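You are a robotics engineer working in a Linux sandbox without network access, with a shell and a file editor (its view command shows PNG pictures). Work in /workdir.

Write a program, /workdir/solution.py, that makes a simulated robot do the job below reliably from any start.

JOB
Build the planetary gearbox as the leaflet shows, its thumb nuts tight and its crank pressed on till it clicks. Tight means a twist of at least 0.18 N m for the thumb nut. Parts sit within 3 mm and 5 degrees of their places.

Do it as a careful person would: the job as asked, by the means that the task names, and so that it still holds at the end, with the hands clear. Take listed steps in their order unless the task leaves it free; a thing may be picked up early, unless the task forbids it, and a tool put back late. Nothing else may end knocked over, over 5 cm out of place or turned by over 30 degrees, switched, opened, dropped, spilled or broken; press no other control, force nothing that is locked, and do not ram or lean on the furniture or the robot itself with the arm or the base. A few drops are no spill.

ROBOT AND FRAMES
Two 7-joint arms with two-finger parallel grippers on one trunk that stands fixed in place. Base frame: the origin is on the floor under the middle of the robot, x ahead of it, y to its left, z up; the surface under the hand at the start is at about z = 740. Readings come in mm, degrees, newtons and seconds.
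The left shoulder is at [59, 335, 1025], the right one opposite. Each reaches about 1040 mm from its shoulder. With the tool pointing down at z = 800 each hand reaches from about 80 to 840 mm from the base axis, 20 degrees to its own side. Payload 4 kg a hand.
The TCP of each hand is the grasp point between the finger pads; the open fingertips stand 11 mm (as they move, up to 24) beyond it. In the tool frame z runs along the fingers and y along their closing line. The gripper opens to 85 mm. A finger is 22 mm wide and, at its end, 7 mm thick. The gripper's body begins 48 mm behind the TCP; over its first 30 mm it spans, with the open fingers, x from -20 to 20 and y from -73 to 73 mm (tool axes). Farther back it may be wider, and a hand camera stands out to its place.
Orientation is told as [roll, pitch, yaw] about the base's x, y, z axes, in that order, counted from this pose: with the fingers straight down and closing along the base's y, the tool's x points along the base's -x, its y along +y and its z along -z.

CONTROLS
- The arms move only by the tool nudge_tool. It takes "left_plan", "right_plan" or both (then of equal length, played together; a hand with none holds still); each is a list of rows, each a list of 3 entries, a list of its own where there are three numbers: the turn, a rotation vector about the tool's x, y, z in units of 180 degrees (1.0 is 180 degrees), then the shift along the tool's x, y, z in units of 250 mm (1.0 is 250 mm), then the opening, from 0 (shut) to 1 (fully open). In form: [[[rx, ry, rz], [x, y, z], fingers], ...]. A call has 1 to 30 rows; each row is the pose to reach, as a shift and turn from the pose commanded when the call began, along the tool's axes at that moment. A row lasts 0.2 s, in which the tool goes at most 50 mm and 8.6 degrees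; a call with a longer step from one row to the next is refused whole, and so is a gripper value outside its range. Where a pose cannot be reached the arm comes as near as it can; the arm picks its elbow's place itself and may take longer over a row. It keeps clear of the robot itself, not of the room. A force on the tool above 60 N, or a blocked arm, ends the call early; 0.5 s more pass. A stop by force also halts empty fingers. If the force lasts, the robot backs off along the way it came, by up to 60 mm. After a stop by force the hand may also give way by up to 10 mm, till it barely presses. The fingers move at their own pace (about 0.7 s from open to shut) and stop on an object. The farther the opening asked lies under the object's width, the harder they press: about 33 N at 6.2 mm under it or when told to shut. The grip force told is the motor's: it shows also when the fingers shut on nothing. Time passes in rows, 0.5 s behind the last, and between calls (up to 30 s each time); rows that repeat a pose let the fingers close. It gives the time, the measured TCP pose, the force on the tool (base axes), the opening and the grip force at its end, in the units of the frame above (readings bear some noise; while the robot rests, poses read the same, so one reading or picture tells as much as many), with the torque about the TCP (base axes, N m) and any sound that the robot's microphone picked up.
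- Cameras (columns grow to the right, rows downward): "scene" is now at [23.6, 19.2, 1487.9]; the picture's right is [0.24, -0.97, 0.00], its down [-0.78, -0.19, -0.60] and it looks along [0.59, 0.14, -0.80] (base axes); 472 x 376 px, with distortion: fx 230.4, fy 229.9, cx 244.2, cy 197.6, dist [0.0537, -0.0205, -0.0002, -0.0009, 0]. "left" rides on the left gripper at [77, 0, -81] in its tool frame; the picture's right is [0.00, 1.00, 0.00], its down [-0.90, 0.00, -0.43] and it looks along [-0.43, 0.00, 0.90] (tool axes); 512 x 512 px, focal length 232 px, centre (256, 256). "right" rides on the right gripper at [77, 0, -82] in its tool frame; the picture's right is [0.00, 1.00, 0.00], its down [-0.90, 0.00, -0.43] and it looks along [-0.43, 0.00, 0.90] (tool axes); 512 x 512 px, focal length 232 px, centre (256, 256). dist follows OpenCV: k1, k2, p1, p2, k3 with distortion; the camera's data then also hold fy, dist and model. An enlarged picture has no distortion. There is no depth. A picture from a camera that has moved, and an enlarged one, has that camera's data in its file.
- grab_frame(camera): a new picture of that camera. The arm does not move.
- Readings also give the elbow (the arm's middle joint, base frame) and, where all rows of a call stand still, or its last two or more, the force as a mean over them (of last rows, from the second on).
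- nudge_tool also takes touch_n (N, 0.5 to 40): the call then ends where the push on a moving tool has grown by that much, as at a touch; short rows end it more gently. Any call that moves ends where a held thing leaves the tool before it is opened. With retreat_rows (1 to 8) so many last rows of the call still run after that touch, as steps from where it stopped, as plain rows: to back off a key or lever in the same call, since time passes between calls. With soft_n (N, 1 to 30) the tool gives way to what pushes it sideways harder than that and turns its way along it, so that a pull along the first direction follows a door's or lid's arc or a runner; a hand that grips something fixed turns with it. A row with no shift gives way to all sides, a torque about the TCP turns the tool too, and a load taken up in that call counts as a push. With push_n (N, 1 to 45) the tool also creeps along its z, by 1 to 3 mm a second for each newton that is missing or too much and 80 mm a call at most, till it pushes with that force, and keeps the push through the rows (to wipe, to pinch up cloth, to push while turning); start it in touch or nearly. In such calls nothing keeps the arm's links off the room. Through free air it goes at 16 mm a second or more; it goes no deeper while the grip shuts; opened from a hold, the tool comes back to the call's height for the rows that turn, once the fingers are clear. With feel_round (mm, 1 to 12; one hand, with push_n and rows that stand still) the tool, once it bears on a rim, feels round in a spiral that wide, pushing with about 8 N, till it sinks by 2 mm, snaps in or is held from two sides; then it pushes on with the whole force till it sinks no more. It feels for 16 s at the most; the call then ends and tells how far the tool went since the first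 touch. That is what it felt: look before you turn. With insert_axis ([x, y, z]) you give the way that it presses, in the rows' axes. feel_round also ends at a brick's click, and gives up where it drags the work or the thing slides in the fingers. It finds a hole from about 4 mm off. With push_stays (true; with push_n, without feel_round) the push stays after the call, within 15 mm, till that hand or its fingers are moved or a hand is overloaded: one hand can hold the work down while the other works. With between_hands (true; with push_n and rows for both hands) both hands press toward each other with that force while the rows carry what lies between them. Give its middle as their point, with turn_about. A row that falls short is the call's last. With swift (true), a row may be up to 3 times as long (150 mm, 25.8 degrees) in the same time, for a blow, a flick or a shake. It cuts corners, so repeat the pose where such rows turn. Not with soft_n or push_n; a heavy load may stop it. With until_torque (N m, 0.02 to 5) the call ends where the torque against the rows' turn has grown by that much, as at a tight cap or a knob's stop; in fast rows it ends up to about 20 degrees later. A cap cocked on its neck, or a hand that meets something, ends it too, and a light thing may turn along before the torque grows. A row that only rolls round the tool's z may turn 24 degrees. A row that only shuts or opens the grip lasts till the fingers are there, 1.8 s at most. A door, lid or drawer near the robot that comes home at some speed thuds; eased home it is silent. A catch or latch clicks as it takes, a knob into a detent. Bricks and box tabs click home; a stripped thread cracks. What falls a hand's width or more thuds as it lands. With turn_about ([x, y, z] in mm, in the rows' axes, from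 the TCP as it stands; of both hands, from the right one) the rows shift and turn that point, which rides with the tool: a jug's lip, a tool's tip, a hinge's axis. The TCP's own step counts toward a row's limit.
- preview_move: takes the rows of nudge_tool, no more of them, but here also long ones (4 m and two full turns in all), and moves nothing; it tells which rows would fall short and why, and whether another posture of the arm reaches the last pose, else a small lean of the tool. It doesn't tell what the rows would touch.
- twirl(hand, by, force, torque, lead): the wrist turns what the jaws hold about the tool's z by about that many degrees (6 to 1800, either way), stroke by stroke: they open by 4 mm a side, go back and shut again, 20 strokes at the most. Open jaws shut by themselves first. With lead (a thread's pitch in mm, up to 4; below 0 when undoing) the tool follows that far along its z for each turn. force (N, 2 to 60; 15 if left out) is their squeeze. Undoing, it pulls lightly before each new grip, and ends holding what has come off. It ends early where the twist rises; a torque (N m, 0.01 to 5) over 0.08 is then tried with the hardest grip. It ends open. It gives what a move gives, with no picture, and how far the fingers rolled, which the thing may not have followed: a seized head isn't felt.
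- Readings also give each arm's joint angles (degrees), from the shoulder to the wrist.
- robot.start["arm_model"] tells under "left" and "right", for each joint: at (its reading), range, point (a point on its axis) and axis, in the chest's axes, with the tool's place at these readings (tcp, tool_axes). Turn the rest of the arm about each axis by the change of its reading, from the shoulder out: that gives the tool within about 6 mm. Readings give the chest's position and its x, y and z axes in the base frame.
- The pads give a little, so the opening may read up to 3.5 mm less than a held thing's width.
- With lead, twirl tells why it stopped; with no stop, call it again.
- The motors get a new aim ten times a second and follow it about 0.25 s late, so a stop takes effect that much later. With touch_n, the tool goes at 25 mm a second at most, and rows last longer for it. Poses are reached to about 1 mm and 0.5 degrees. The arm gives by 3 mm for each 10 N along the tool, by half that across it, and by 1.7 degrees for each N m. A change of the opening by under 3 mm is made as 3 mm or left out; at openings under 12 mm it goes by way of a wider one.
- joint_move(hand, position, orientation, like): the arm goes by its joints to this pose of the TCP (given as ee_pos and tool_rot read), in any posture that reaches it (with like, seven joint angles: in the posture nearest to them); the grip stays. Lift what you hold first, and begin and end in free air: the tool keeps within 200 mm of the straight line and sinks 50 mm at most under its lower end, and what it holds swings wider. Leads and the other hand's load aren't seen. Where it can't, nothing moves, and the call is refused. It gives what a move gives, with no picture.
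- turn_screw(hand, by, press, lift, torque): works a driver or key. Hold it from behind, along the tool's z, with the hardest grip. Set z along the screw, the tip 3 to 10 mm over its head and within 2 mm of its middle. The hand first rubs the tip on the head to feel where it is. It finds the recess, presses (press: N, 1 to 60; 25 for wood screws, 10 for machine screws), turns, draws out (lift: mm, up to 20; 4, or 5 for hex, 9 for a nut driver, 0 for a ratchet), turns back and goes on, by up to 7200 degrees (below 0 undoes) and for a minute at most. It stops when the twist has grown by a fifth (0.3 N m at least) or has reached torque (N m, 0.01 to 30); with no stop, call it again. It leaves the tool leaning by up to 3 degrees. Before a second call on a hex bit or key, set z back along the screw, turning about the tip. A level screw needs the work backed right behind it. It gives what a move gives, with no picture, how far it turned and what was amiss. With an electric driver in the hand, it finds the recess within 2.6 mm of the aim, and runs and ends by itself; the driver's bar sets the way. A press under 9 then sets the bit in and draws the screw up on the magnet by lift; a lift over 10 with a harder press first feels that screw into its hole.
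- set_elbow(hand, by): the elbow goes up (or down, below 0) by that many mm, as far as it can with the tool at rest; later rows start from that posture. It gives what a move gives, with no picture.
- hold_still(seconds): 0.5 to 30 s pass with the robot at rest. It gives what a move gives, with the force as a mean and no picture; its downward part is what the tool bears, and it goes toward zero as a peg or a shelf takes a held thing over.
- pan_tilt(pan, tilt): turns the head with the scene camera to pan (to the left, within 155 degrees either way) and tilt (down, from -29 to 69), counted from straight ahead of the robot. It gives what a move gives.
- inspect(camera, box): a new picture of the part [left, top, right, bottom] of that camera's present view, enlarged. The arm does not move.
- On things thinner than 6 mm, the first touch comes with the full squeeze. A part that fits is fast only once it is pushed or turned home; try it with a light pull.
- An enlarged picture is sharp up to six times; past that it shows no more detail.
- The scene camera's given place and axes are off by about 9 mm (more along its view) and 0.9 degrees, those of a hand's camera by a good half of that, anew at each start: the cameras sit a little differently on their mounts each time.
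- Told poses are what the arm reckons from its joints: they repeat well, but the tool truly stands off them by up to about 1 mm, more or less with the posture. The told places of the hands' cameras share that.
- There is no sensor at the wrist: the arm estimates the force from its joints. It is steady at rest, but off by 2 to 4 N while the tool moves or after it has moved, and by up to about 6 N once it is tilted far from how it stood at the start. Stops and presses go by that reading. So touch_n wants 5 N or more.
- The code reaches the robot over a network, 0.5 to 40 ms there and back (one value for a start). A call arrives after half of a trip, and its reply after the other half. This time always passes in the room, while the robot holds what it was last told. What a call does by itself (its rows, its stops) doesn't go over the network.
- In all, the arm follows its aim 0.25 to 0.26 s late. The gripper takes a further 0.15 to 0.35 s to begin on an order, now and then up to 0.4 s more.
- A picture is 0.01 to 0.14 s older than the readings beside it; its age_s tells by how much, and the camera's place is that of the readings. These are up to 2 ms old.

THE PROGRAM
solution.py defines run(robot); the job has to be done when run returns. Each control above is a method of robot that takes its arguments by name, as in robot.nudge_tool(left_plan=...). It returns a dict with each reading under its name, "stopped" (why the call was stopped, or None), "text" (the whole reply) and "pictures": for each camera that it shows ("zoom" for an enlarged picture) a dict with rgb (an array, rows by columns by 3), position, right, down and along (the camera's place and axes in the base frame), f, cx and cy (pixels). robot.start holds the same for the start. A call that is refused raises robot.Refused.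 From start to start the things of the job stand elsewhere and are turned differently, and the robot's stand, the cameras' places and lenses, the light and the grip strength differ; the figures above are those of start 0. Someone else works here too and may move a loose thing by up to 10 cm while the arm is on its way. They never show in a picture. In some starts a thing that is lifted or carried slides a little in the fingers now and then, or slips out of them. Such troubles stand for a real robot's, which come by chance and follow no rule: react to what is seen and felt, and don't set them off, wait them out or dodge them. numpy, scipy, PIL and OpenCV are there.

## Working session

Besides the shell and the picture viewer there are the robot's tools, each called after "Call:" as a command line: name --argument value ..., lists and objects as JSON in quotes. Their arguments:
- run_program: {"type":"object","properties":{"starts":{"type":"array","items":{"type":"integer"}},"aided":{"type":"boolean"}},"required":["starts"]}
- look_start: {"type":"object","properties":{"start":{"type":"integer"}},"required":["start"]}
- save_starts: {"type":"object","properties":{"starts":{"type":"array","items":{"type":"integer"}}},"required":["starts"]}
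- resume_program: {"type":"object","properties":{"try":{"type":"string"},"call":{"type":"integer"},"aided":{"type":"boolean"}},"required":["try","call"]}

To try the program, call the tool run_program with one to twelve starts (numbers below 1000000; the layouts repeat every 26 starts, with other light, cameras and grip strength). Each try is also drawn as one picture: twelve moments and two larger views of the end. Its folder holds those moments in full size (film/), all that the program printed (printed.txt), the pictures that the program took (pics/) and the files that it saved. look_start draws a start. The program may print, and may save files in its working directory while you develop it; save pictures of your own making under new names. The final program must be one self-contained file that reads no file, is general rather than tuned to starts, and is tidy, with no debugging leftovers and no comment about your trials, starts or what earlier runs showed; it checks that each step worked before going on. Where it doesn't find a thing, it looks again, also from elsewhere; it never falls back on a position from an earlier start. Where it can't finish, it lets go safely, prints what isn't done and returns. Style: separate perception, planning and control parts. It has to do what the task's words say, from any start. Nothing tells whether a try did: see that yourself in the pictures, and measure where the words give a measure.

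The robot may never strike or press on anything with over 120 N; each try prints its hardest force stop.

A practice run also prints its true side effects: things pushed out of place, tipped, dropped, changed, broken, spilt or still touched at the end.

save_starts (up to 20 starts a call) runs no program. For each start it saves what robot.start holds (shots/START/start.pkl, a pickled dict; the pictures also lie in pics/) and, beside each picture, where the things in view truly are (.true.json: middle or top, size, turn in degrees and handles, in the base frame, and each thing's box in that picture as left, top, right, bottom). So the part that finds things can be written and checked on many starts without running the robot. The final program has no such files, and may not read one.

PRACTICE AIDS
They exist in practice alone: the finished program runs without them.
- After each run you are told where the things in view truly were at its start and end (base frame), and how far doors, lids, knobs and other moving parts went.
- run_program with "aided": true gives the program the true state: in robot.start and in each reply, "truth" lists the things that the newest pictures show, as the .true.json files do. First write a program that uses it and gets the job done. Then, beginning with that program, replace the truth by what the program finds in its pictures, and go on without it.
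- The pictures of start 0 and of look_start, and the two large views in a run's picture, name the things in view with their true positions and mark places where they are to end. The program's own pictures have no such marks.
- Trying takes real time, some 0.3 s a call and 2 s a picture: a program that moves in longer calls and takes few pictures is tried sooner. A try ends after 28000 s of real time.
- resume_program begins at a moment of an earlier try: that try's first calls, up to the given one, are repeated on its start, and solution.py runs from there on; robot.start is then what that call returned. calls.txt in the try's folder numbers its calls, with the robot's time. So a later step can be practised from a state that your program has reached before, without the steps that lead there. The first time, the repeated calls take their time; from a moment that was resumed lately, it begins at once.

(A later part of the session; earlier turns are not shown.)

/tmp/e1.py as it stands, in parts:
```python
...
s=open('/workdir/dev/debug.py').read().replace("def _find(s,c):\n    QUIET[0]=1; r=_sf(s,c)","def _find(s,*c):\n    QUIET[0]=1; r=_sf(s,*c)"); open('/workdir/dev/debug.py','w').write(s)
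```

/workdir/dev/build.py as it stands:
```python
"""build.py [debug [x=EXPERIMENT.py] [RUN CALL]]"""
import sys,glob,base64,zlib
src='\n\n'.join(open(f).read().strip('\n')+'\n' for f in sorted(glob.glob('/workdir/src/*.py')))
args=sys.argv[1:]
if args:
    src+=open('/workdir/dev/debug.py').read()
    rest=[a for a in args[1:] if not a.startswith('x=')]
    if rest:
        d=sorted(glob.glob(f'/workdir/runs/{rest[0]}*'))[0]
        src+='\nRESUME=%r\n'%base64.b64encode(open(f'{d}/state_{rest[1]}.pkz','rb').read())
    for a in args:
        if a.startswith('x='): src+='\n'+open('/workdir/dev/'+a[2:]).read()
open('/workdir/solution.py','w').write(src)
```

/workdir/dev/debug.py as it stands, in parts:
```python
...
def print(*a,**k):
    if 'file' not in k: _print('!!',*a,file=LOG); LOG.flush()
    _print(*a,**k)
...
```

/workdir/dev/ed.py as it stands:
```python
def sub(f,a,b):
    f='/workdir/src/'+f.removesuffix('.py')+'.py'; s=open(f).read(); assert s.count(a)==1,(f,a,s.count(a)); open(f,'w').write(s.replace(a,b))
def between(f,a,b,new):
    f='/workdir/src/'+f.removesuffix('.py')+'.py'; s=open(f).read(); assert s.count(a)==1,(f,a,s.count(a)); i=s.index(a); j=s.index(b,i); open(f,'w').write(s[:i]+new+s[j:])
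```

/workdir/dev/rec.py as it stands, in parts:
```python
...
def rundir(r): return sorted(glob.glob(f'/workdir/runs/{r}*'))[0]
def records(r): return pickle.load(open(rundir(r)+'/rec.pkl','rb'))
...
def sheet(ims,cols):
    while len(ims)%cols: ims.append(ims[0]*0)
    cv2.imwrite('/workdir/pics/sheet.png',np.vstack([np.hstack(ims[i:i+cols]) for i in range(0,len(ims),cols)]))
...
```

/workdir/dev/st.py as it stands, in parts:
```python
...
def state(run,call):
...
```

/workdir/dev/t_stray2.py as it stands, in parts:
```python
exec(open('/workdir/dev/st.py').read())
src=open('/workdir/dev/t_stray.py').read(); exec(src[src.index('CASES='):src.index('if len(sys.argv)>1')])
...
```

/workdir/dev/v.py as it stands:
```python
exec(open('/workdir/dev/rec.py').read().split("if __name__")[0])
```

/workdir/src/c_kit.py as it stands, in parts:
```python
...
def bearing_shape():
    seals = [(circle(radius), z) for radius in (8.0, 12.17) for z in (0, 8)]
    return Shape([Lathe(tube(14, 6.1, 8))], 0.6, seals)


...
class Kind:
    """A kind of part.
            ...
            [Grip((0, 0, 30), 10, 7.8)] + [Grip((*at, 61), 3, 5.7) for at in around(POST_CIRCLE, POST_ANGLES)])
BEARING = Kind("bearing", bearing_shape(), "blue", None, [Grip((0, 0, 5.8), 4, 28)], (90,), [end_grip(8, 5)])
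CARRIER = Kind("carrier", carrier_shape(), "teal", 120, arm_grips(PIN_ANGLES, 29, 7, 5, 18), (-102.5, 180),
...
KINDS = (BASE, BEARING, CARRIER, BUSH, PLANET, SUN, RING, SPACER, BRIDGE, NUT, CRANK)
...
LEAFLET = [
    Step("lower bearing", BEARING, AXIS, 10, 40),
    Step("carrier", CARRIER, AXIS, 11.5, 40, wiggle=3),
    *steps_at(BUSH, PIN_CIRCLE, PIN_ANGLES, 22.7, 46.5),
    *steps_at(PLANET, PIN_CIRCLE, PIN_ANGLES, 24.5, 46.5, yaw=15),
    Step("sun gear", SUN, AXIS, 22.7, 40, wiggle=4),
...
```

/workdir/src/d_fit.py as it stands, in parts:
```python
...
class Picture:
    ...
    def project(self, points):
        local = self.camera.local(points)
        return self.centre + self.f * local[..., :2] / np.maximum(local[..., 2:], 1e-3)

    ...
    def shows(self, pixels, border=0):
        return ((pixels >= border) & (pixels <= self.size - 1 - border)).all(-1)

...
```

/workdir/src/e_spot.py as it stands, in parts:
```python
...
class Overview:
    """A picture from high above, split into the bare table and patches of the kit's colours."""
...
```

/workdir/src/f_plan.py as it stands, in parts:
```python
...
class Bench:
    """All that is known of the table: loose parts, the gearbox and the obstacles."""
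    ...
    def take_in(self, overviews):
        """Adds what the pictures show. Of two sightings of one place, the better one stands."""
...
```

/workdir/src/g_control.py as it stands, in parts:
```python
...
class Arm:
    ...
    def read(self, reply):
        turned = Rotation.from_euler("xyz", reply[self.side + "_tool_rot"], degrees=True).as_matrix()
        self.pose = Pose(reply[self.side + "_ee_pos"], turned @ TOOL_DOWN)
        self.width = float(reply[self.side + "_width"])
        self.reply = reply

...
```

```bash
cd /workdir; for s in 53 55 56 61 63 64; do python3 dev/sum.py 037_start$s | cut -c1-220; done
```

```text
== 037_start53
lower bearing @87: Tl LT1.1 on(0.82 0.2)
carrier @113: Tl LT1.1 on(0.62 -0.1)
bush 1 @137: Tl LT0.5 on(0.78 -0.6)
bush 2 @159: Tl LT0.2 on(0.79 -0.1)
bush 3 @182: Tr D. Tl LT0.8 on(0.79 -2.2)
planet 1 @224: Tr D. Tl LT-0.3 on(0.73 -0.5)
planet 2 @265: Tr D. Tl LT-0.2 on(0.74 -0.2)
planet 3 @310: Tr12 D. Tl LT-0.5 on(0.69 -0.3)
sun @351: Tr D. Tl LT0.1 on(0.74 -0.1)
ring @392: Tl LT0.4 on(0.77 0.1)
spacer 1 @413: Tl LT-0.0 on(0.90 -0.8)
spacer 2 @434: Tl12 D. Tl. LT-0.2 on(0.88 -0.6)
spacer 3 @469: Tr D. Tl LT0.9 on(0.87 -0.9)
bridge @512: Tl LT-0.2 on(0.81 0.1)
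upper bearing @534: Tr12 D. Tl LT1.3 on(0.91 -0.2)
nut 1 @575: Tl LT5.4 930 720 502! on(0.83 -0.1)
nut 2 @601: Tl LT5.9 930 720 502! on(0.73 -1.1)
nut 3 @626: Tl LT6.3 920 720 541! on(0.81 -0.3)
crank @653: Tr45 D Tl LT0.4 on(0.73 -0.3) SNAP <!! The gearbox is built.>
== 037_start55
lower bearing @87: Tl LT0.5 on(0.79 -0.7)
carrier @111: Tl12 D. Tl h(0.78 1.4) <the carrier has slid in the fingers> D.
carrier @145: Tl <the carrier slipped out of the fingers> on(0.11 1.3) on(0.12 0.1) on(0.13 0.2) <!! STRAY carrier [43, 44, 45] [507.34 111.19 750.27] yaw 174.1 lean 1.7>
carrier @179: Tl LT0.6 on(0.66 -0.5)
bush 1 @203: Tr12 D. Tl h(0.79 3.4) <the bush has slid in the fingers> D. <!! something lies where the bush was to be set down> D h(0.78 9.5).
bush 1 @248: Tl <the bush slipped out of the fingers> on(0.26 -1.2) on(0.24 -1.3) on(0.31 -1.0) <!! STRAY bush [67, 68, 69] [531.99 135.08 759.36] yaw -144.1 lean 99.0>
bush 1 @282: Tl40 D. Tr D Tl LT-0.2 on(0.73 0.2)
bush 2 @338: Tr D. Tl LT-0.4 h(0.88 2.7) on(0.71 -0.5)
bush 3 @377: Tr D. Tl LT-0.3 h(0.88 2.6) h(0.81 2.5) <the bush has slid in the fingers> D.
bush 3 @424: Tl LT-1.4 on(0.74 -0.4)
planet 1 @446: Tl LT-0.1 on(0.71 -0.6)
planet 2 @468: Tl LT0.1 on(0.72 0.1)
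planet 3 @489: Tr D. Tl LT-0.0 on(0.73 -0.6)
sun @529: Tl12 D. Tl LT0.8 on(0.70 -0.5)
ring @565: Tl LT-0.4 on(0.75 -0.3)
spacer 1 @587: Tl LT-0.3 on(0.86 -0.4)
spacer 2 @608: Tl LT0.5 on(0.88 1.4)
spacer 3 @631: Tr D. Tl LT-0.7 on(0.85 -0.8)
bridge @670: Tl LT-0.0 on(0.80 0.6)
upper bearing @692: Tr24 D. Tl LT2.7 on(0.88 -0.3)
nut 1 @733: Tl h(0.47 0.3) LT4.3 h(0.76 2.0) 910 890 399! on(0.78 0.4)
nut 2 @760: Tl LT5.2 910 890 373! on(0.84 -0.4)
nut 3 @787: Tl LT6.1 930 900 322! on(0.75 -0.6)
crank @813: Tl45 D h(0.87 1.3). Tl LT-0.0 on(0.70 0.2). SNAP <!! The gearbox is built.>
== 037_start56
lower bearing @91: Tl h(0.96 1.5) LT-0.1 on(0.84 -0.4)
carrier @117: Tl LT0.7 on(0.80 0.1)
bush 1 @140: Tl LT1.1 on(0.76 0.7)
bush 2 @163: Tl12 D. Tl LT-0.2 on(0.76 0.2)
bush 3 @198: <there is no way to take the bush>
bush 3 @210: Tr39 D. Tl LT0.2 on(0.77 -0.0)
planet 1 @248: Tl D. Tl LT-0.7 on(0.78 0.4)
planet 2 @283: Tr12 D. Tl LT-0.0 on(0.77 0.3)
planet 3 @324: Tr D Tl LT-0.0 on(0.73 -0.9)
sun @366: Tr24 D. Tl LT-0.8 on(0.72 -0.9)
ring @408: Tl LT0.2 on(0.78 -0.3)
spacer 1 @429: Tl LT0.1 on(0.92 -0.8)
spacer 2 @451: Tl LT1.0 on(0.92 0.1)
spacer 3 @473: Tl LT0.6 on(0.89 -1.5)
bridge @495: Tl LF1.7 LT1.6 on(0.82 -0.1)
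upper bearing @543: Tl LT1.9 on(0.91 -0.4)
nut 1 @565: Tl LT4.9 930 900 322! on(0.85 0.0)
nut 2 @590: Tl LT7.0 910 900 373! on(0.85 -0.1)
nut 3 @617: Tl24 D h(0.94 1.4) Tl LT6.4 900 720 553! on(0.85 -0.5)
crank @657: Tr12 D Tl38 D Tl h(0.79 1.3) LT0.2 on(0.77 0.1) SNAP <!! The gearbox is built.>
== 037_start61
lower bearing @92: Tl LT0.0 on(0.80 -0.5)
carrier @116: Tl LT0.9 on(0.70 -0.0)
bush 1 @139: Tr12 D. Tl LT-1.0 on(0.72 -0.9)
bush 2 @181: Tl12 D. Tl LT-0.8 on(0.71 -0.1)
bush 3 @220: Tr D. Tl LT-0.5 on(0.73 -0.4)
planet 1 @259: Tl LT-1.0 on(0.70 -0.8)
planet 2 @280: Tl LT-0.9 on(0.33 -1.4) on(0.66 -1.4)
planet 3 @306: Tl.... LT-0.9 on(0.74 -0.2)
sun @332: Tr D Tl LT-0.5 on(0.72 -0.3)
ring @374: Tl LT-1.5 h(0.70 2.9) on(0.77 0.3)
spacer 1 @398: Tl LT-0.8 on(0.89 -0.9)
spacer 2 @420: Tl LT0.1 on(0.86 -0.3)
spacer 3 @443: Tr12 D. Tl LT-0.5 on(0.79 -0.0)
bridge @483: Tl h(0.77 1.3) LT1.6 on(0.83 0.4)
upper bearing @506: <no bearing is in sight> on(0.33 -1.8) on(0.27 -1.4) on(0.31 -1.7) <!! STRAY bearing [139, 140, 141] None>
upper bearing @589: Tr D. Tl LT0.5 on(0.88 -0.4)
nut 1 @630: Tl LT5.3 900 890 373! on(0.80 -0.5)
nut 2 @658: Tl LT6.0 910 900 373! on(0.84 -0.0)
nut 3 @683: Tl12 D. Tl LT5.8 910 720 641! on(0.75 -0.3)
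crank @722: Tr D. Tr38 D h(0.81 1.4). Tl LT0.2 on(0.74 0.1) SNAP <!! The gearbox is built.>
== 037_start63
lower bearing @90: Tl LT-0.1 on(0.81 0.1)
carrier @115: Tl h(0.81 1.3) LT-0.7 on(0.68 -0.8)
bush 1 @139: Tl LT0.1 on(0.78 -0.0)
bush 2 @161: Tl12 D. Tl LT-0.6 on(0.71 -0.1)
bush 3 @198: Tr12 D. Tl LT-1.4 on(0.78 -0.6)
planet 1 @238: Tl LT0.9 on(0.73 -0.1)
planet 2 @260: Tr D. Tl LT-0.4 on(0.75 -0.1)
planet 3 @301: Tr D. Tl LT-0.0 on(0.78 0.7)
sun @340: Tl <the fingers missed the sun gear> on(0.75 0.1) on(0.66 -0.7) on(0.76 0.5)
sun @363: Tl LT0.5 on(0.73 -0.4)
ring @386: Tl LT-0.6 on(0.75 0.4)
spacer 1 @410: Tl LT-0.5 on(0.93 -1.4)
spacer 2 @431: Tr D Tl LT-0.5 on(0.85 0.0)
spacer 3 @475: Tr D Tl LT-0.8 on(0.87 -0.8)
bridge @517: Tl LT0.2 on(0.83 -0.0)
upper bearing @539: Tl LT2.7 on(0.88 -0.6)
nut 1 @561: Tl LT5.7 900 900 373! on(0.82 -0.4)
nut 2 @588: Tr D. Tl LT5.3 920 900 322! on(0.81 -0.0)
nut 3 @636: Tr D. Tl LT5.1 900 720 553! on(0.81 -0.8)
crank @681: Tl24 D. Tr45 D h(0.90 1.2). Tl LT0.2 on(0.76 0.7) SNAP <!! The gearbox is built.>
== 037_start64
lower bearing @94: Tl LT-0.6 on(0.80 -0.2)
carrier @119: Tl LT-0.3 on(0.74 -0.0)
bush 1 @141: Tl LT0.2 on(0.79 -0.4)
bush 2 @163: Tl LT0.4 on(0.81 -0.6)
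bush 3 @186: Tl LT-0.1 on(0.76 -0.4)
planet 1 @208: Tl <the fingers missed the planet gear>
planet 1 @219: Tl LT-0.6 on(0.76 0.2)
planet 2 @241: Tl LT0.4 on(0.77 -0.1)
planet 3 @262: Tr D. Tl LT-0.4 on(0.75 -0.4)
sun @301: Tl LT0.1 on(0.74 -0.3)
ring @322: Tl LT-0.6 on(0.77 -0.2)
spacer 1 @343: Tl LT-0.4 on(0.84 -1.1)
spacer 2 @364: Tl LT-1.2 on(0.90 -1.6)
spacer 3 @387: Tr D Tl LT-0.7 on(0.90 -1.3)
bridge @429: Tl LT-0.1 on(0.78 -0.1)
upper bearing @450: Tr12 D. Tl LT1.3 on(0.91 -0.7)
nut 1 @490: Tl LT5.5 920 900 361! on(0.85 -0.1)
nut 2 @516: Tr D. Tl LT5.2 910 720 553! on(0.80 -0.9)
nut 3 @562: Tr D. Tl LT5.7 900 900 373! on(0.79 -0.6)
crank @608: Tl45 D. Tl LT-0.1 on(0.73 0.5). SNAP <!! The gearbox is built.>
```

```bash
cd /workdir && grep -n "twirl" runs/037_start61/log.txt | cut -c1-300 | tail -4; sed -n '/STEP thumb nut 3/,/STEP crank/p' runs/037_start61/log.txt | cut -c1-200 | tail -22; grep -c SHORT runs/037_*/log.txt
```

```text
388:     > twirl {'hand': 'left', 'by': 1800, 'lead': 1.0, 'torque': 0.3} {'stopped': 'the twist at the wrist rose to the torque asked for', 'clock': 1838.8, 'fingers rolled': 373.0, 'strokes': 5} [573.1, 178.0, 825.6] [0.7, 0.9, -0.3] [-0.08, -0.13, 0.03] 38.7
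414:     > twirl {'hand': 'left', 'by': 1800, 'lead': 1.0, 'torque': 0.3} {'stopped': None, 'clock': 1973.0, 'fingers rolled': 910.0, 'strokes': 6} [571.3, 70.6, 829.2] [1.8, 0.3, 0.3] [-0.04, 0.11, 0.03] 38.7
415:     > twirl {'hand': 'left', 'by': 1800, 'lead': 1.0, 'torque': 0.3} {'stopped': None, 'clock': 2033.0, 'fingers rolled': 720.0, 'strokes': 5} [570.8, 70.6, 825.1] [0.8, 2.4, -1.4] [-0.34, -0.07, 0.11] 38.7
416:     > twirl {'hand': 'left', 'by': 1800, 'lead': 1.0, 'torque': 0.3} {'stopped': 'the twist at the wrist rose to the torque asked for', 'clock': 2103.1, 'fingers rolled': 641.0, 'strokes': 6} [570.0, 70.9, 824.7] [1.1, 0.5, -0.8] [-0.11, -0.01, 0.07] 38.7
     stop stopped in row 6 (left hand): touch [406.2  40.4 768.9] [1.1, 1.2, 1.9] w 26.1 {}
     fingers 38 -> 38.7 at [406.2  40.4 768.9] force [1.1, 1.2, 1.4]
  take left thumb nut [409.66  39.92 740.  ] yaw -9.0 lean 0.0 tilt 0 wrist [457.  34.  -7.]
   fit #182 thumb nut [409.94  39.93 740.  ] yaw -8.6 lean 0.0 sup 0.79 d [0.28 0.01 0.  ] [0.  0.  0.3]
   fit #182 thumb nut [408.28  41.18 754.5 ] yaw -2.0 lean 180.0 sup 0.44 d [-0.45  0.05  0.  ] [0.  0.  0.4]
     fingers 0 -> 25.5 at [409.8  40.  768.2] force [2.2, 1.2, 0.1]
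   held #183 thumb nut sup 0.77 d [ 0.71  0.78 -0.01] [-0.   0.   0.5]
   fit #184 group [603.01 124.17 740.01] yaw -90.9 lean 0.1 sup 0.69 d [-0.37  0.35 -0.19] [-0.1 -0.  -0. ]
   fit #184 group [603.01 124.17 740.01] yaw -90.9 lean 0.1 sup 0.68 d [0. 0. 0.] [ 0.   0.  -0.1]
   lowered True [-0.27  0.25  5.78] [-2.2, 2.5, 1.7]
   held #185 thumb nut sup 0.71 d [ 0.04 -0.    0.01] [-0.   0.  -0.2]
   fit #186 group [602.99 124.18 740.1 ] yaw -91.0 lean 0.1 sup 0.70 d [-0.01 -0.03  0.09] [-0.1 -0.  -0.1]
   fit #186 group [602.99 124.18 740.1 ] yaw -90.9 lean 0.1 sup 0.69 d [0. 0. 0.] [0. 0. 0.]
     > twirl {'hand': 'left', 'by': 1800, 'lead': 1.0, 'torque': 0.3} {'stopped': None, 'clock': 1973.0, 'fingers rolled': 910.0, 'strokes': 6} [571.3, 70.6, 829.2] [1.8, 0.3, 0.3] [-0.04, 0.11, 0.03]
     > twirl {'hand': 'left', 'by': 1800, 'lead': 1.0, 'torque': 0.3} {'stopped': None, 'clock': 2033.0, 'fingers rolled': 720.0, 'strokes': 5} [570.8, 70.6, 825.1] [0.8, 2.4, -1.4] [-0.34, -0.07, 0.1
     > twirl {'hand': 'left', 'by': 1800, 'lead': 1.0, 'torque': 0.3} {'stopped': 'the twist at the wrist rose to the torque asked for', 'clock': 2103.1, 'fingers rolled': 641.0, 'strokes': 6} [570.0,
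     stop the twist at the wrist rose to the torque asked for [570.   70.9 824.7] [1.1, 0.5, -0.8] w 38.7 {}
     fingers 39 -> 38.7 at [570.   70.9 824.8] force [1.1, 0.5, -1.1]
   fit #187 group [602.81 123.68 740.38] yaw -91.8 lean 0.2 sup 0.66 d [-0.16  0.21  0.29] [0.1 0.1 0.7]
   fit #187 group [602.81 123.68 740.38] yaw -91.4 lean 0.2 sup 0.62 d [0. 0. 0.] [-0.   0.   0.4]
   onpin #188 thumb nut sup 0.75 d [-0.07  0.09 -0.27] [ 0.1 -0.2 -3. ]
STEP crank call 722 clock 2106.6 cpu 521
runs/037_start53/log.txt:1
runs/037_start55/log.txt:2
runs/037_start56/log.txt:1
runs/037_start61/log.txt:1
runs/037_start63/log.txt:1
runs/037_start64/log.txt:1
```

```bash
cd /workdir && sed -n '/STEP upper bearing/,/STEP thumb nut 1/p' runs/037_start61/log.txt | cut -c1-420 | head -14; grep -n "bench:" runs/037_start61/log.txt | head -2 | cut -c1-900
```

```text
STEP upper bearing call 506 clock 1055.0 cpu 317
!! upper bearing: no bearing is in sight
   fit #133 group [601.88 122.91 740.48] yaw -90.5 lean 0.1 sup 0.66 d [ 0.11 -0.44  0.51] [-0.   0.1  0. ]
   fit #133 group [601.88 122.91 740.48] yaw -90.1 lean 0.1 sup 0.63 d [0. 0. 0.] [ 0.  -0.   0.4]
   onpin #134 bearing sup 0.33 d [ 0.1  -0.06 -1.78] [-0.1 -0.1  0. ]
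   fit #135 group [602.21 122.78 740.17] yaw -90.7 lean 0.5 sup 0.65 d [ 0.27 -0.17 -0.31] [ 0.5 -0.1 -0.1]
   fit #135 group [602.21 122.78 740.17] yaw -90.6 lean 0.5 sup 0.64 d [0. 0. 0.] [-0.  0.  0.]
   onpin #136 bearing sup 0.27 d [-0.04  0.04 -1.39] [-0.   0.1 -0. ]
   fit #137 group [602.3  122.74 740.28] yaw -90.6 lean 0.6 sup 0.67 d [-0.65  0.3   0.12] [0.1 0.6 0. ]
   fit #137 group [602.3  122.74 740.28] yaw -90.7 lean 0.6 sup 0.63 d [0. 0. 0.] [-0.  -0.  -0.1]
   onpin #138 bearing sup 0.31 d [ 0.   -0.12 -1.72] [-0.2  0.  -0. ]
   fit #139 group [601.77 122.39 740.26] yaw -90.6 lean 0.2 sup 0.70 d [-0.14  0.54 -0.02] [-0.   0.2  0. ]
   fit #139 group [601.77 122.39 740.26] yaw -90.5 lean 0.2 sup 0.68 d [0. 0. 0.] [ 0.  -0.   0.1]
   fit #140 group [602.46 122.63 740.26] yaw -90.7 lean 0.6 sup 0.69 d [-0.25  0.2  -0.  ] [ 0.6 -0.1 -0.1]
1:  bench: bearing 572,233 l0 r0.62; bridge 684,408 l0 r0.79; bush 688,-1 l0 r0.78; bush 661,-98 l0 r0.70; bush 766,212 l0 r0.60; carrier 476,500 l0 r0.62; crank 545,-238 l90 r0.92; planet gear 477,-53 l0 r0.74; planet gear 373,-38 l0 r0.72; planet gear 399,-170 l0 r0.68; ring gear 414,341 l0 r0.69; spacer 535,-84 l0 r0.73; spacer 543,-93 l0 r0.71; spacer 773,-50 l0 r0.67; spacer 618,-114 l0 r0.64; spacer 780,-56 l0 r0.59; spacer 693,-257 l90 r0.39; spacer 573,-326 l0 r0.35; sun gear 617,-196 l0 r0.72; thumb nut 608,-10 l0 r0.80; thumb nut 452,180 l0 r0.73; thumb nut 752,26 l0 r0.61
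32:  bench: bearing 575,233 l0 r0.66; bridge 687,408 l0 r0.88; bush 691,-3 l0 r0.79; bush 660,-93 l0 r0.70; bush 770,214 l0 r0.64; carrier 480,503 l0 r0.68; crank 543,-235 l90 r0.92; gearbox 610,122 l0 r1.00; planet gear 484,-56 l0 r0.78; planet gear 377,-42 l0 r0.77; planet gear 397,-165 l0 r0.67; ring gear 418,339 l0 r0.81; spacer 538,-89 l0 r0.74; spacer 779,-53 l0 r0.69; spacer 617,-109 l0 r0.65; spacer 690,-251 l90 r0.39; spacer 569,-323 l0 r0.36; sun gear 615,-194 l0 r0.73; thumb nut 606,-6 l0 r0.78; thumb nut 456,183 l0 r0.73; thumb nut 756,25 l0 r0.63
```

```bash
cd /workdir && cat dev/st.py | head -50; cat dev/rec.py | head -30
```

```text
"""offline state loader"""
exec(open('/workdir/dev/v.py').read())
import zlib,time
for f in sorted(glob.glob('/workdir/src/[g-z]*.py')): exec(open(f).read())
def state(run,call):
    st=pickle.loads(zlib.decompress(open(rundir(run)+f'/state_{call}.pkz','rb').read()))
    r=FakeArm(); r.start=st["start"]; r.Refused=KeyError; b=Builder(r)
    for a,(p,R,o,rep) in zip(b.arms,st['arms']): a.mount=Pose(p,R); a.opening=o; a.read(rep)
    b.bench.things=[Thing(KN[n],Pose(p,R),r) for n,p,R,r in st['things']]
    g=b.bench.gearbox=Gearbox(Pose(*st['gearbox'][:2]))
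    for l,p,R in st['gearbox'][2]: g.put(SN[l],Pose(p,R))
    g.tightened={s for s in g.fitted if s.kind is NUT and s.label!=st['step']}
    b.bench.obstacles.free_from,b.bench.obstacles.seen=st['map']
    return b
import sys,glob,pickle
for f in sorted(glob.glob('/workdir/src/[a-f]*.py')): exec(open(f).read())
np.set_printoptions(precision=2,suppress=True,linewidth=170)
KN={k.name:k for k in KINDS}; SN={s.label:s for s in LEAFLET}
class FakeArm: pass
def rundir(r): return sorted(glob.glob(f'/workdir/runs/{r}*'))[0]
def records(r): return pickle.load(open(rundir(r)+'/rec.pkl','rb'))
def pic(d,mount=None):
    a=FakeArm(); a.mount=Pose(*(mount or d['mount'])); a.side=d['side']
    return Picture(dict(rgb=cv2.imdecode(d['jpg'],1),f=d['f'],cx=d['centre'][0]+.5,cy=d['centre'][1]+.5),a,Pose(*d['tool']),d['opening'])
def gearbox(d):
    g=Gearbox(Pose(*d['gearbox'][:2]))
    for l,p,R in d['gearbox'][2]: g.fitted[SN[l]]=Thing(SN[l].kind,Pose(p,R))
    g.kind=g.as_kind(); return g
def draw(p,solids,size=512,others=()):
    im=cv2.resize(p.rgb[:,:,::-1],(size,size),interpolation=cv2.INTER_CUBIC); s=size/512
    for (sh,po),col in zip(solids,[(0,255,0),(255,0,255),(0,255,255)]*9):
        for u,v in (Trace(sh,po,p,others).pixels+.5)*s-.5: cv2.circle(im,(int(u*16),int(v*16)),9,col,-1,cv2.LINE_AA,4)
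    return im
def sheet(ims,cols):
    while len(ims)%cols: ims.append(ims[0]*0)
    cv2.imwrite('/workdir/pics/sheet.png',np.vstack([np.hstack(ims[i:i+cols]) for i in range(0,len(ims),cols)]))
def numbers(t):
    out=[]
    for a in t.split(','):
        b=a.split('-'); out+=range(int(b[0]),int(b[-1])+1)
    return out
if __name__=='__main__':
    R=records(sys.argv[1]); ims=[]; size=int(sys.argv[4]) if len(sys.argv)>4 else 400
    for i in numbers(sys.argv[2]):
```

```bash
cd /workdir && cat > /tmp/b1.py <<'E'
exec(open('/workdir/dev/st.py').read().replace("__name__=='__main__'","False"))
R=records('037_start61'); ims=[]
for i in range(9):
    p=pic(R[i],R[40]['mount'] if R[i]['side']==R[40]['side'] else None)
    px=p.project(np.array([693,-250,744.]))
    if p.shows(px,10):
        o=Overview(p); c,r=px.astype(int); print(i,R[i]['side'],px,'max tint',o.tint[r-20:r+20,c-20:c+20].max(),{k:int(m[r-30:r+30,c-30:c+30].sum()) for k,m in o.masks.items()})
        r0,c0=max(r-50,0),max(c-50,0)
        im=p.rgb[r0:r0+100,c0:c0+100,::-1]; ims.append(cv2.resize(im,(300,300),interpolation=cv2.INTER_CUBIC))
        m=np.dstack([o.masks['blue'],o.masks['steel'],o.masks['white']])[r0:r0+100,c0:c0+100].astype(np.uint8)*255; ims.append(cv2.resize(m,(300,300)))
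sheet(ims,4)
E
OMP_NUM_THREADS=1 timeout 300 python3 -u /tmp/b1.py
```

```text
1 right [300.2  392.14] max tint 0.33295548 {'red': 0, 'orange': 0, 'yellow': 0, 'teal': 0, 'blue': 1, 'white': 145, 'black': 78, 'steel': 894, 'grey': 0}
2 right [491.34 216.48] max tint 0.65863013 {'red': 0, 'orange': 0, 'yellow': 0, 'teal': 0, 'blue': 282, 'white': 5, 'black': 117, 'steel': 0, 'grey': 0}
```

View /workdir/pics/sheet.png

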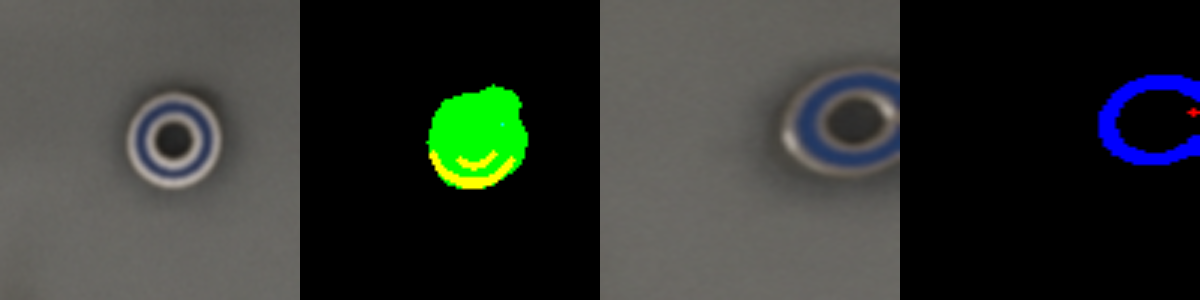

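```bash
cd /workdir && python3 - <<'E'
exec(open('dev/ed.py').read())
sub('c_kit','BEARING = Kind("bearing", bearing_shape(), "blue", None,','BEARING = Kind("bearing", bearing_shape(), "blue steel", None,')
E
cat > dev/t_survey.py <<'E'
"""t_survey.py RUN...: re-does the survey offline and lists the ratings of each kind"""
exec(open('/workdir/dev/st.py').read().replace("__name__=='__main__'","False"))
for run in sys.argv[1:]:
    try:
        R=records(run); call=min(int(f.split('_')[-1][:-4]) for f in glob.glob(rundir(run)+'/state_*.pkz'))
        b=state(run,call)
    except Exception as e: print(run,'skip',e); continue
    n=next(i for i,r in enumerate(R) if r['fits'] and r['f']>600 or r['step']) if 0 else 9
    views=[Overview(pic(r,(getattr(b,r['side']).mount.p,getattr(b,r['side']).mount.R))) for r in R[:n]]
    bench=Bench(); bench.take_in(views)
    out=[]
    for k in KINDS[1:]:
        need=sum(s.kind is k for s in LEAFLET); rs=sorted((t.rating for t in bench.things if t.kind is k),reverse=True)
        low=rs[need-1] if len(rs)>=need else 0; false=rs[need] if len(rs)>need else 0
        if low<0.58 or false>0.3 or k is BEARING: out.append(f'{k.name} {low:.2f}'+(f'/{false:.2f}' if false else ''))
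    print(run,'; '.join(out),flush=True)
E
ls -d runs/0{19,20,24,34,35,37}_* | sed 's/runs\///' > /tmp/runs.txt; wc -l /tmp/runs.txt
(OMP_NUM_THREADS=1 timeout 560 python3 -u dev/t_survey.py $(sed -n '1~2p' /tmp/runs.txt) > /tmp/s1.txt 2>&1 &) ; OMP_NUM_THREADS=1 timeout 560 python3 -u dev/t_survey.py $(sed -n '2~2p' /tmp/runs.txt) > /tmp/s2.txt 2>&1; sleep 10; cat /tmp/s1.txt /tmp/s2.txt | sort
```

```text
31 /tmp/runs.txt
019_start1 bearing 0.71; spacer 0.73/0.44
019_start11 bearing 0.71
019_start2 bearing 0.69; spacer 0.71/0.40
019_start6 bearing 0.65; thumb nut 0.71/0.36
020_start0 bearing 0.69; spacer 0.71/0.42
020_start3 bearing 0.58; spacer 0.70/0.41
020_start4 bearing 0.69; spacer 0.75/0.42
020_start5 bearing 0.71; spacer 0.69/0.38
020_start7 bearing 0.68; spacer 0.64/0.43
020_start8 bearing 0.70; thumb nut 0.64/0.30
024_start10 bearing 0.63
024_start12 bearing 0.61; spacer 0.71/0.44
024_start27 bearing 0.60; spacer 0.69/0.43
024_start37 bearing 0.68
024_start9 bearing 0.73; spacer 0.71/0.37
034_start26 bearing 0.61; spacer 0.73/0.36
034_start28 bearing 0.68; spacer 0.72/0.40
034_start31 bearing 0.52; bush 0.56; spacer 0.63/0.43
034_start33 bearing 0.73; spacer 0.70/0.45
035_start26 bearing 0.61; spacer 0.72/0.38
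035_start28 bearing 0.69; spacer 0.72/0.41
035_start29 bearing 0.63; spacer 0.71/0.35
035_start30 bearing 0.68; bush 0.57; spacer 0.67/0.38
035_start32 bearing 0.63
035_start34 bearing 0.68
```

```bash
cd /workdir && (OMP_NUM_THREADS=1 timeout 500 python3 -u dev/t_survey.py 037_start53 037_start55 037_start56 > /tmp/s1.txt 2>&1 &) ; OMP_NUM_THREADS=1 timeout 500 python3 -u dev/t_survey.py 037_start61 037_start63 037_start64 > /tmp/s2.txt 2>&1; sleep 15; cat /tmp/s1.txt /tmp/s2.txt | sort; grep SHORT runs/037_start55/log.txt | cut -c1-300; sed -n '/STEP bush 1/,/STEP bush 2/p' runs/037_start55/log.txt | cut -c1-170 | head -60
```

```text
037_start53 bearing 0.68; spacer 0.69/0.40
037_start55 bearing 0.61; spacer 0.71/0.42
037_start61 bearing 0.66; spacer 0.65/0.36
037_start63 bearing 0.64
037_start64 bearing 0.63; spacer 0.72/0.41
     SHORT [-25.2   14.63  -0.14] 64 rows 33 J [6.9, 44.3, -38.3, 109.3, 176.5, -0.9, 174.6] elbow [350.0, 302.2, 1328.9] wrist [ 489.   40. -124.] {'left hand out of reach, approached as far as the arm can': 'row 25 (row 25: joint 5, 7 at its end (1 is at the shoulder); short by 5.0 mm and 9.0 degr
     SHORT [ -1.14  -0.07 -16.27] 0 rows 2 J [18.8, 42.9, 2.3, 79.8, -2.0, 57.7, 80.9] elbow [333.0, 243.0, 1333.0] wrist [572.  59. -79.] {"left joints allow a turn about the tool's z of": [130.0, -300.0]}
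STEP bush 1 call 203 clock 450.7 cpu 176
  take right bush [ 759.12 -114.15  740.  ] yaw 0.0 lean 0.0 tilt 12 wrist [666.  53.   7.]
   fit #53 bush [ 758.47 -113.31  740.  ] yaw 0.0 lean 0.0 sup 0.79 d [ 0.54 -0.37  0.  ] [0. 0. 0.]
   fit #53 bush [ 763.27 -111.99  761.7 ] yaw 0.0 lean 180.0 sup 0.32 d [0.   0.12 0.  ] [0. 0. 0.]
     fingers 0 -> 12.0 at [ 755.8 -114.5  771.3] force [0.3, -0.2, 1.0]
  set down [410.  40. 740.] yaw 30.0 lean 0.0 wrist [447.  21.  11.]
   held #54 bush sup 0.79 d [-0.16  0.13 -0.02] [-0. -0. -0.]
     stop stopped in row 6 (right hand): touch [408.6  38.  771.5] [-1.0, -1.7, 4.0] w 12.0 {}
     fingers 24 -> 23.9 at [408.6  38.  771.5] force [-0.8, -1.6, 3.5]
  take left bush [410.27  40.56 740.  ] yaw 30.0 lean 0.0 tilt 0 wrist [458.  34.   2.]
   fit #55 bush [410.57  42.34 740.  ] yaw 30.0 lean 0.0 sup 0.67 d [ 0.29 -0.62  0.  ] [0. 0. 0.]
   fit #55 bush [415.93  39.11 761.7 ] yaw 0.0 lean 180.0 sup 0.32 d [0.56 0.37 0.  ] [0. 0. 0.]
     fingers 0 -> 12.0 at [410.4  42.5 772. ] force [1.7, 1.1, -0.7]
   held #56 bush sup 0.79 d [-0.82  0.53 -3.4 ] [-0.3 -0.7  0. ]
!! bush 1: the bush has slid in the fingers
  set down [410.  80. 740.] yaw 23.1 lean 0.0 wrist [440.  33.  -8.]
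   held #57 bush sup 0.81 d [ 0.42 -0.12 -0.01] [ 0.1  0.1 -0. ]
     stop stopped in row 3 (left hand): touch [410.5  79.  784.1] [2.1, 0.8, 2.0] w 11.3 {}
!! something lies where the bush was to be set down
  set down [370.   0. 740.] yaw 23.2 lean 0.0 wrist [461.  36.   3.]
   held #58 bush sup 0.78 d [-0.12  0.18 -9.5 ] [0.1 0.4 0. ]
     stop stopped in row 6 (left hand): touch [370.7  -1.2 784.2] [0.7, 0.3, 2.7] w 11.3 {}
     fingers 24 -> 23.7 at [370.7  -1.1 784.2] force [0.6, 0.2, 2.2]
STEP bush 1 call 248 clock 541.5 cpu 187
  take left bush [370.41  -0.66 740.  ] yaw 23.2 lean 0.0 tilt 0 wrist [457.  34.   3.]
   fit #59 bush [370.49  -0.9  740.  ] yaw 23.2 lean 0.0 sup 0.70 d [ 0.09 -0.23  0.  ] [0. 0. 0.]
   fit #59 bush [374.92  -4.97 761.7 ] yaw 56.3 lean 180.0 sup 0.31 d [-0.38 -0.47  0.  ] [0. 0. 0.]
     fingers 0 -> 11.5 at [370.   -1.3 773. ] force [3.5, 1.2, -0.6]
     stop stopped in row 14 (left hand): the held thing left the tool [557.  150.9 858.9] [0.9, 0.3, -1.2] w 0.0 {}
!! bush 1: the bush slipped out of the fingers
  bench: bearing 846,-74 l0 r0.61; bridge 690,393 l0 r0.87; bush 698,-276 l0 r0.82; bush 748,-197 l0 r0.70; crank 444,-33 l90 r0.98; gearbox 583,155 l0 r1.00; planet gear
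   fit #61 group [583.99 163.53 740.16] yaw 173.4 lean 0.2 sup 0.76 d [ 0.02 -0.39  0.16] [-0.1 -0.2 -0.1]
   fit #61 group [583.99 163.53 740.16] yaw 172.6 lean 0.2 sup 0.79 d [0. 0. 0.] [ 0.  -0.  -0.7]
   onpin #62 bush sup 0.26 d [ 0.01  0.01 -1.25] [-0.  -0.1  0. ]
   fit #63 group [584.12 163.27 740.01] yaw 173.5 lean 0.3 sup 0.81 d [ 0.26 -0.35 -0.15] [ 0.3 -0.   0.1]
   fit #63 group [584.12 163.27 740.01] yaw 173.3 lean 0.3 sup 0.75 d [0. 0. 0.] [ 0.   0.  -0.2]
   onpin #64 bush sup 0.24 d [ 0.02  0.   -1.27] [ 0.  -0.1 -0. ]
   fit #65 group [583.93 163.51 740.05] yaw 173.5 lean 0.4 sup 0.79 d [-0.16 -0.38  0.04] [-0.1  0.3  0. ]
   fit #65 group [583.93 163.51 740.05] yaw 173.4 lean 0.4 sup 0.73 d [0. 0. 0.] [-0.  -0.  -0.1]
   onpin #66 bush sup 0.31 d [ 0.02 -0.05 -1.02] [-0.2 -0.1 -0. ]
   fit #67 group [583.61 163.42 739.74] yaw 173.4 lean 0.2 sup 0.77 d [ 0.25 -0.18 -0.31] [-0.2 -0.  -0.1]
   fit #67 group [583.61 163.42 739.74] yaw 173.7 lean 0.2 sup 0.76 d [0. 0. 0.] [ 0.  -0.   0.3]
   fit #68 group [584.21 163.23 739.65] yaw 173.4 lean 0.3 sup 0.80 d [-0.2  -0.36 -0.08] [ 0.2 -0.2 -0. ]
   fit #68 group [584.21 163.23 739.65] yaw 173.3 lean 0.3 sup 0.73 d [0. 0. 0.] [ 0.  -0.  -0.1]
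   fit #69 group [583.49 163.42 740.18] yaw 173.6 lean 0.5 sup 0.80 d [-0.61 -0.47  0.53] [-0.   0.5  0.2]
   fit #69 group [583.49 163.42 740.18] yaw 173.6 lean 0.5 sup 0.74 d [0. 0. 0.] [-0. -0. -0.]
!! STRAY bush [67, 68, 69] [531.99 135.08 759.36] yaw -144.1 lean 99.0
STEP bush 1 call 282 clock 613.6 cpu 237
  take left bush [531.99 135.08 759.36] yaw -144.1 lean 99.0 tilt 40 wrist [410.  39. -30.]
   fit #70 bush [531.64 135.14 759.36] yaw -144.0 lean 99.0 sup 0.74 d [-0.35  0.05  0.  ] [-0.   0.   0.1]
   fit #70 bush [513.84 122.6  749.08] yaw 3.9 lean 98.0 sup 0.36 d [-0.34 -0.17  0.  ] [ 0.  -0.  -1.9]
     fingers 0 -> 12.0 at [510.3 123.5 778.6] force [0.2, 0.1, 1.4]
  set down [ 410. -200.  740.] yaw -114.1 lean 0.0 wrist [ 584.   66. -141.]
   held #71 bush sup 0.75 d [ 0.92  1.12 -0.04] [-0.1  0.   0. ]
     stop stopped in row 6 (left hand): touch [ 421.1 -181.3  761.9] [0.8, 1.6, 2.9] w 12.0 {}
     fingers 24 -> 23.7 at [ 421.1 -181.2  761.9] force [0.9, 1.1, 2.5]
  take right bush [ 409.92 -200.36  740.  ] yaw -114.1 lean 0.0 tilt 0 wrist [377.  24.  -7.]
   fit #72 bush [ 408.31 -202.17  740.  ] yaw -114.1 lean 0.0 sup 0.80 d [-0.41  0.59  0.  ] [0. 0. 0.]
   fit #72 bush [ 415.72 -201.33  761.7 ] yaw 116.6 lean 180.0 sup 0.32 d [ 1.41 -0.36  0.  ] [0. 0. 0.]
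     fingers 0 -> 12.0 at [ 408.4 -202.6  771.9] force [0.2, -0.8, 3.8]
```

```bash
cd /workdir && python3 dev/build.py && cp solution.py /tmp/solution_038.py && python3 -c "import solution" && grep -n -i "debug\|pickle\|open(\|truth" solution.py; wc -l solution.py
```

```text
2481 solution.py
```

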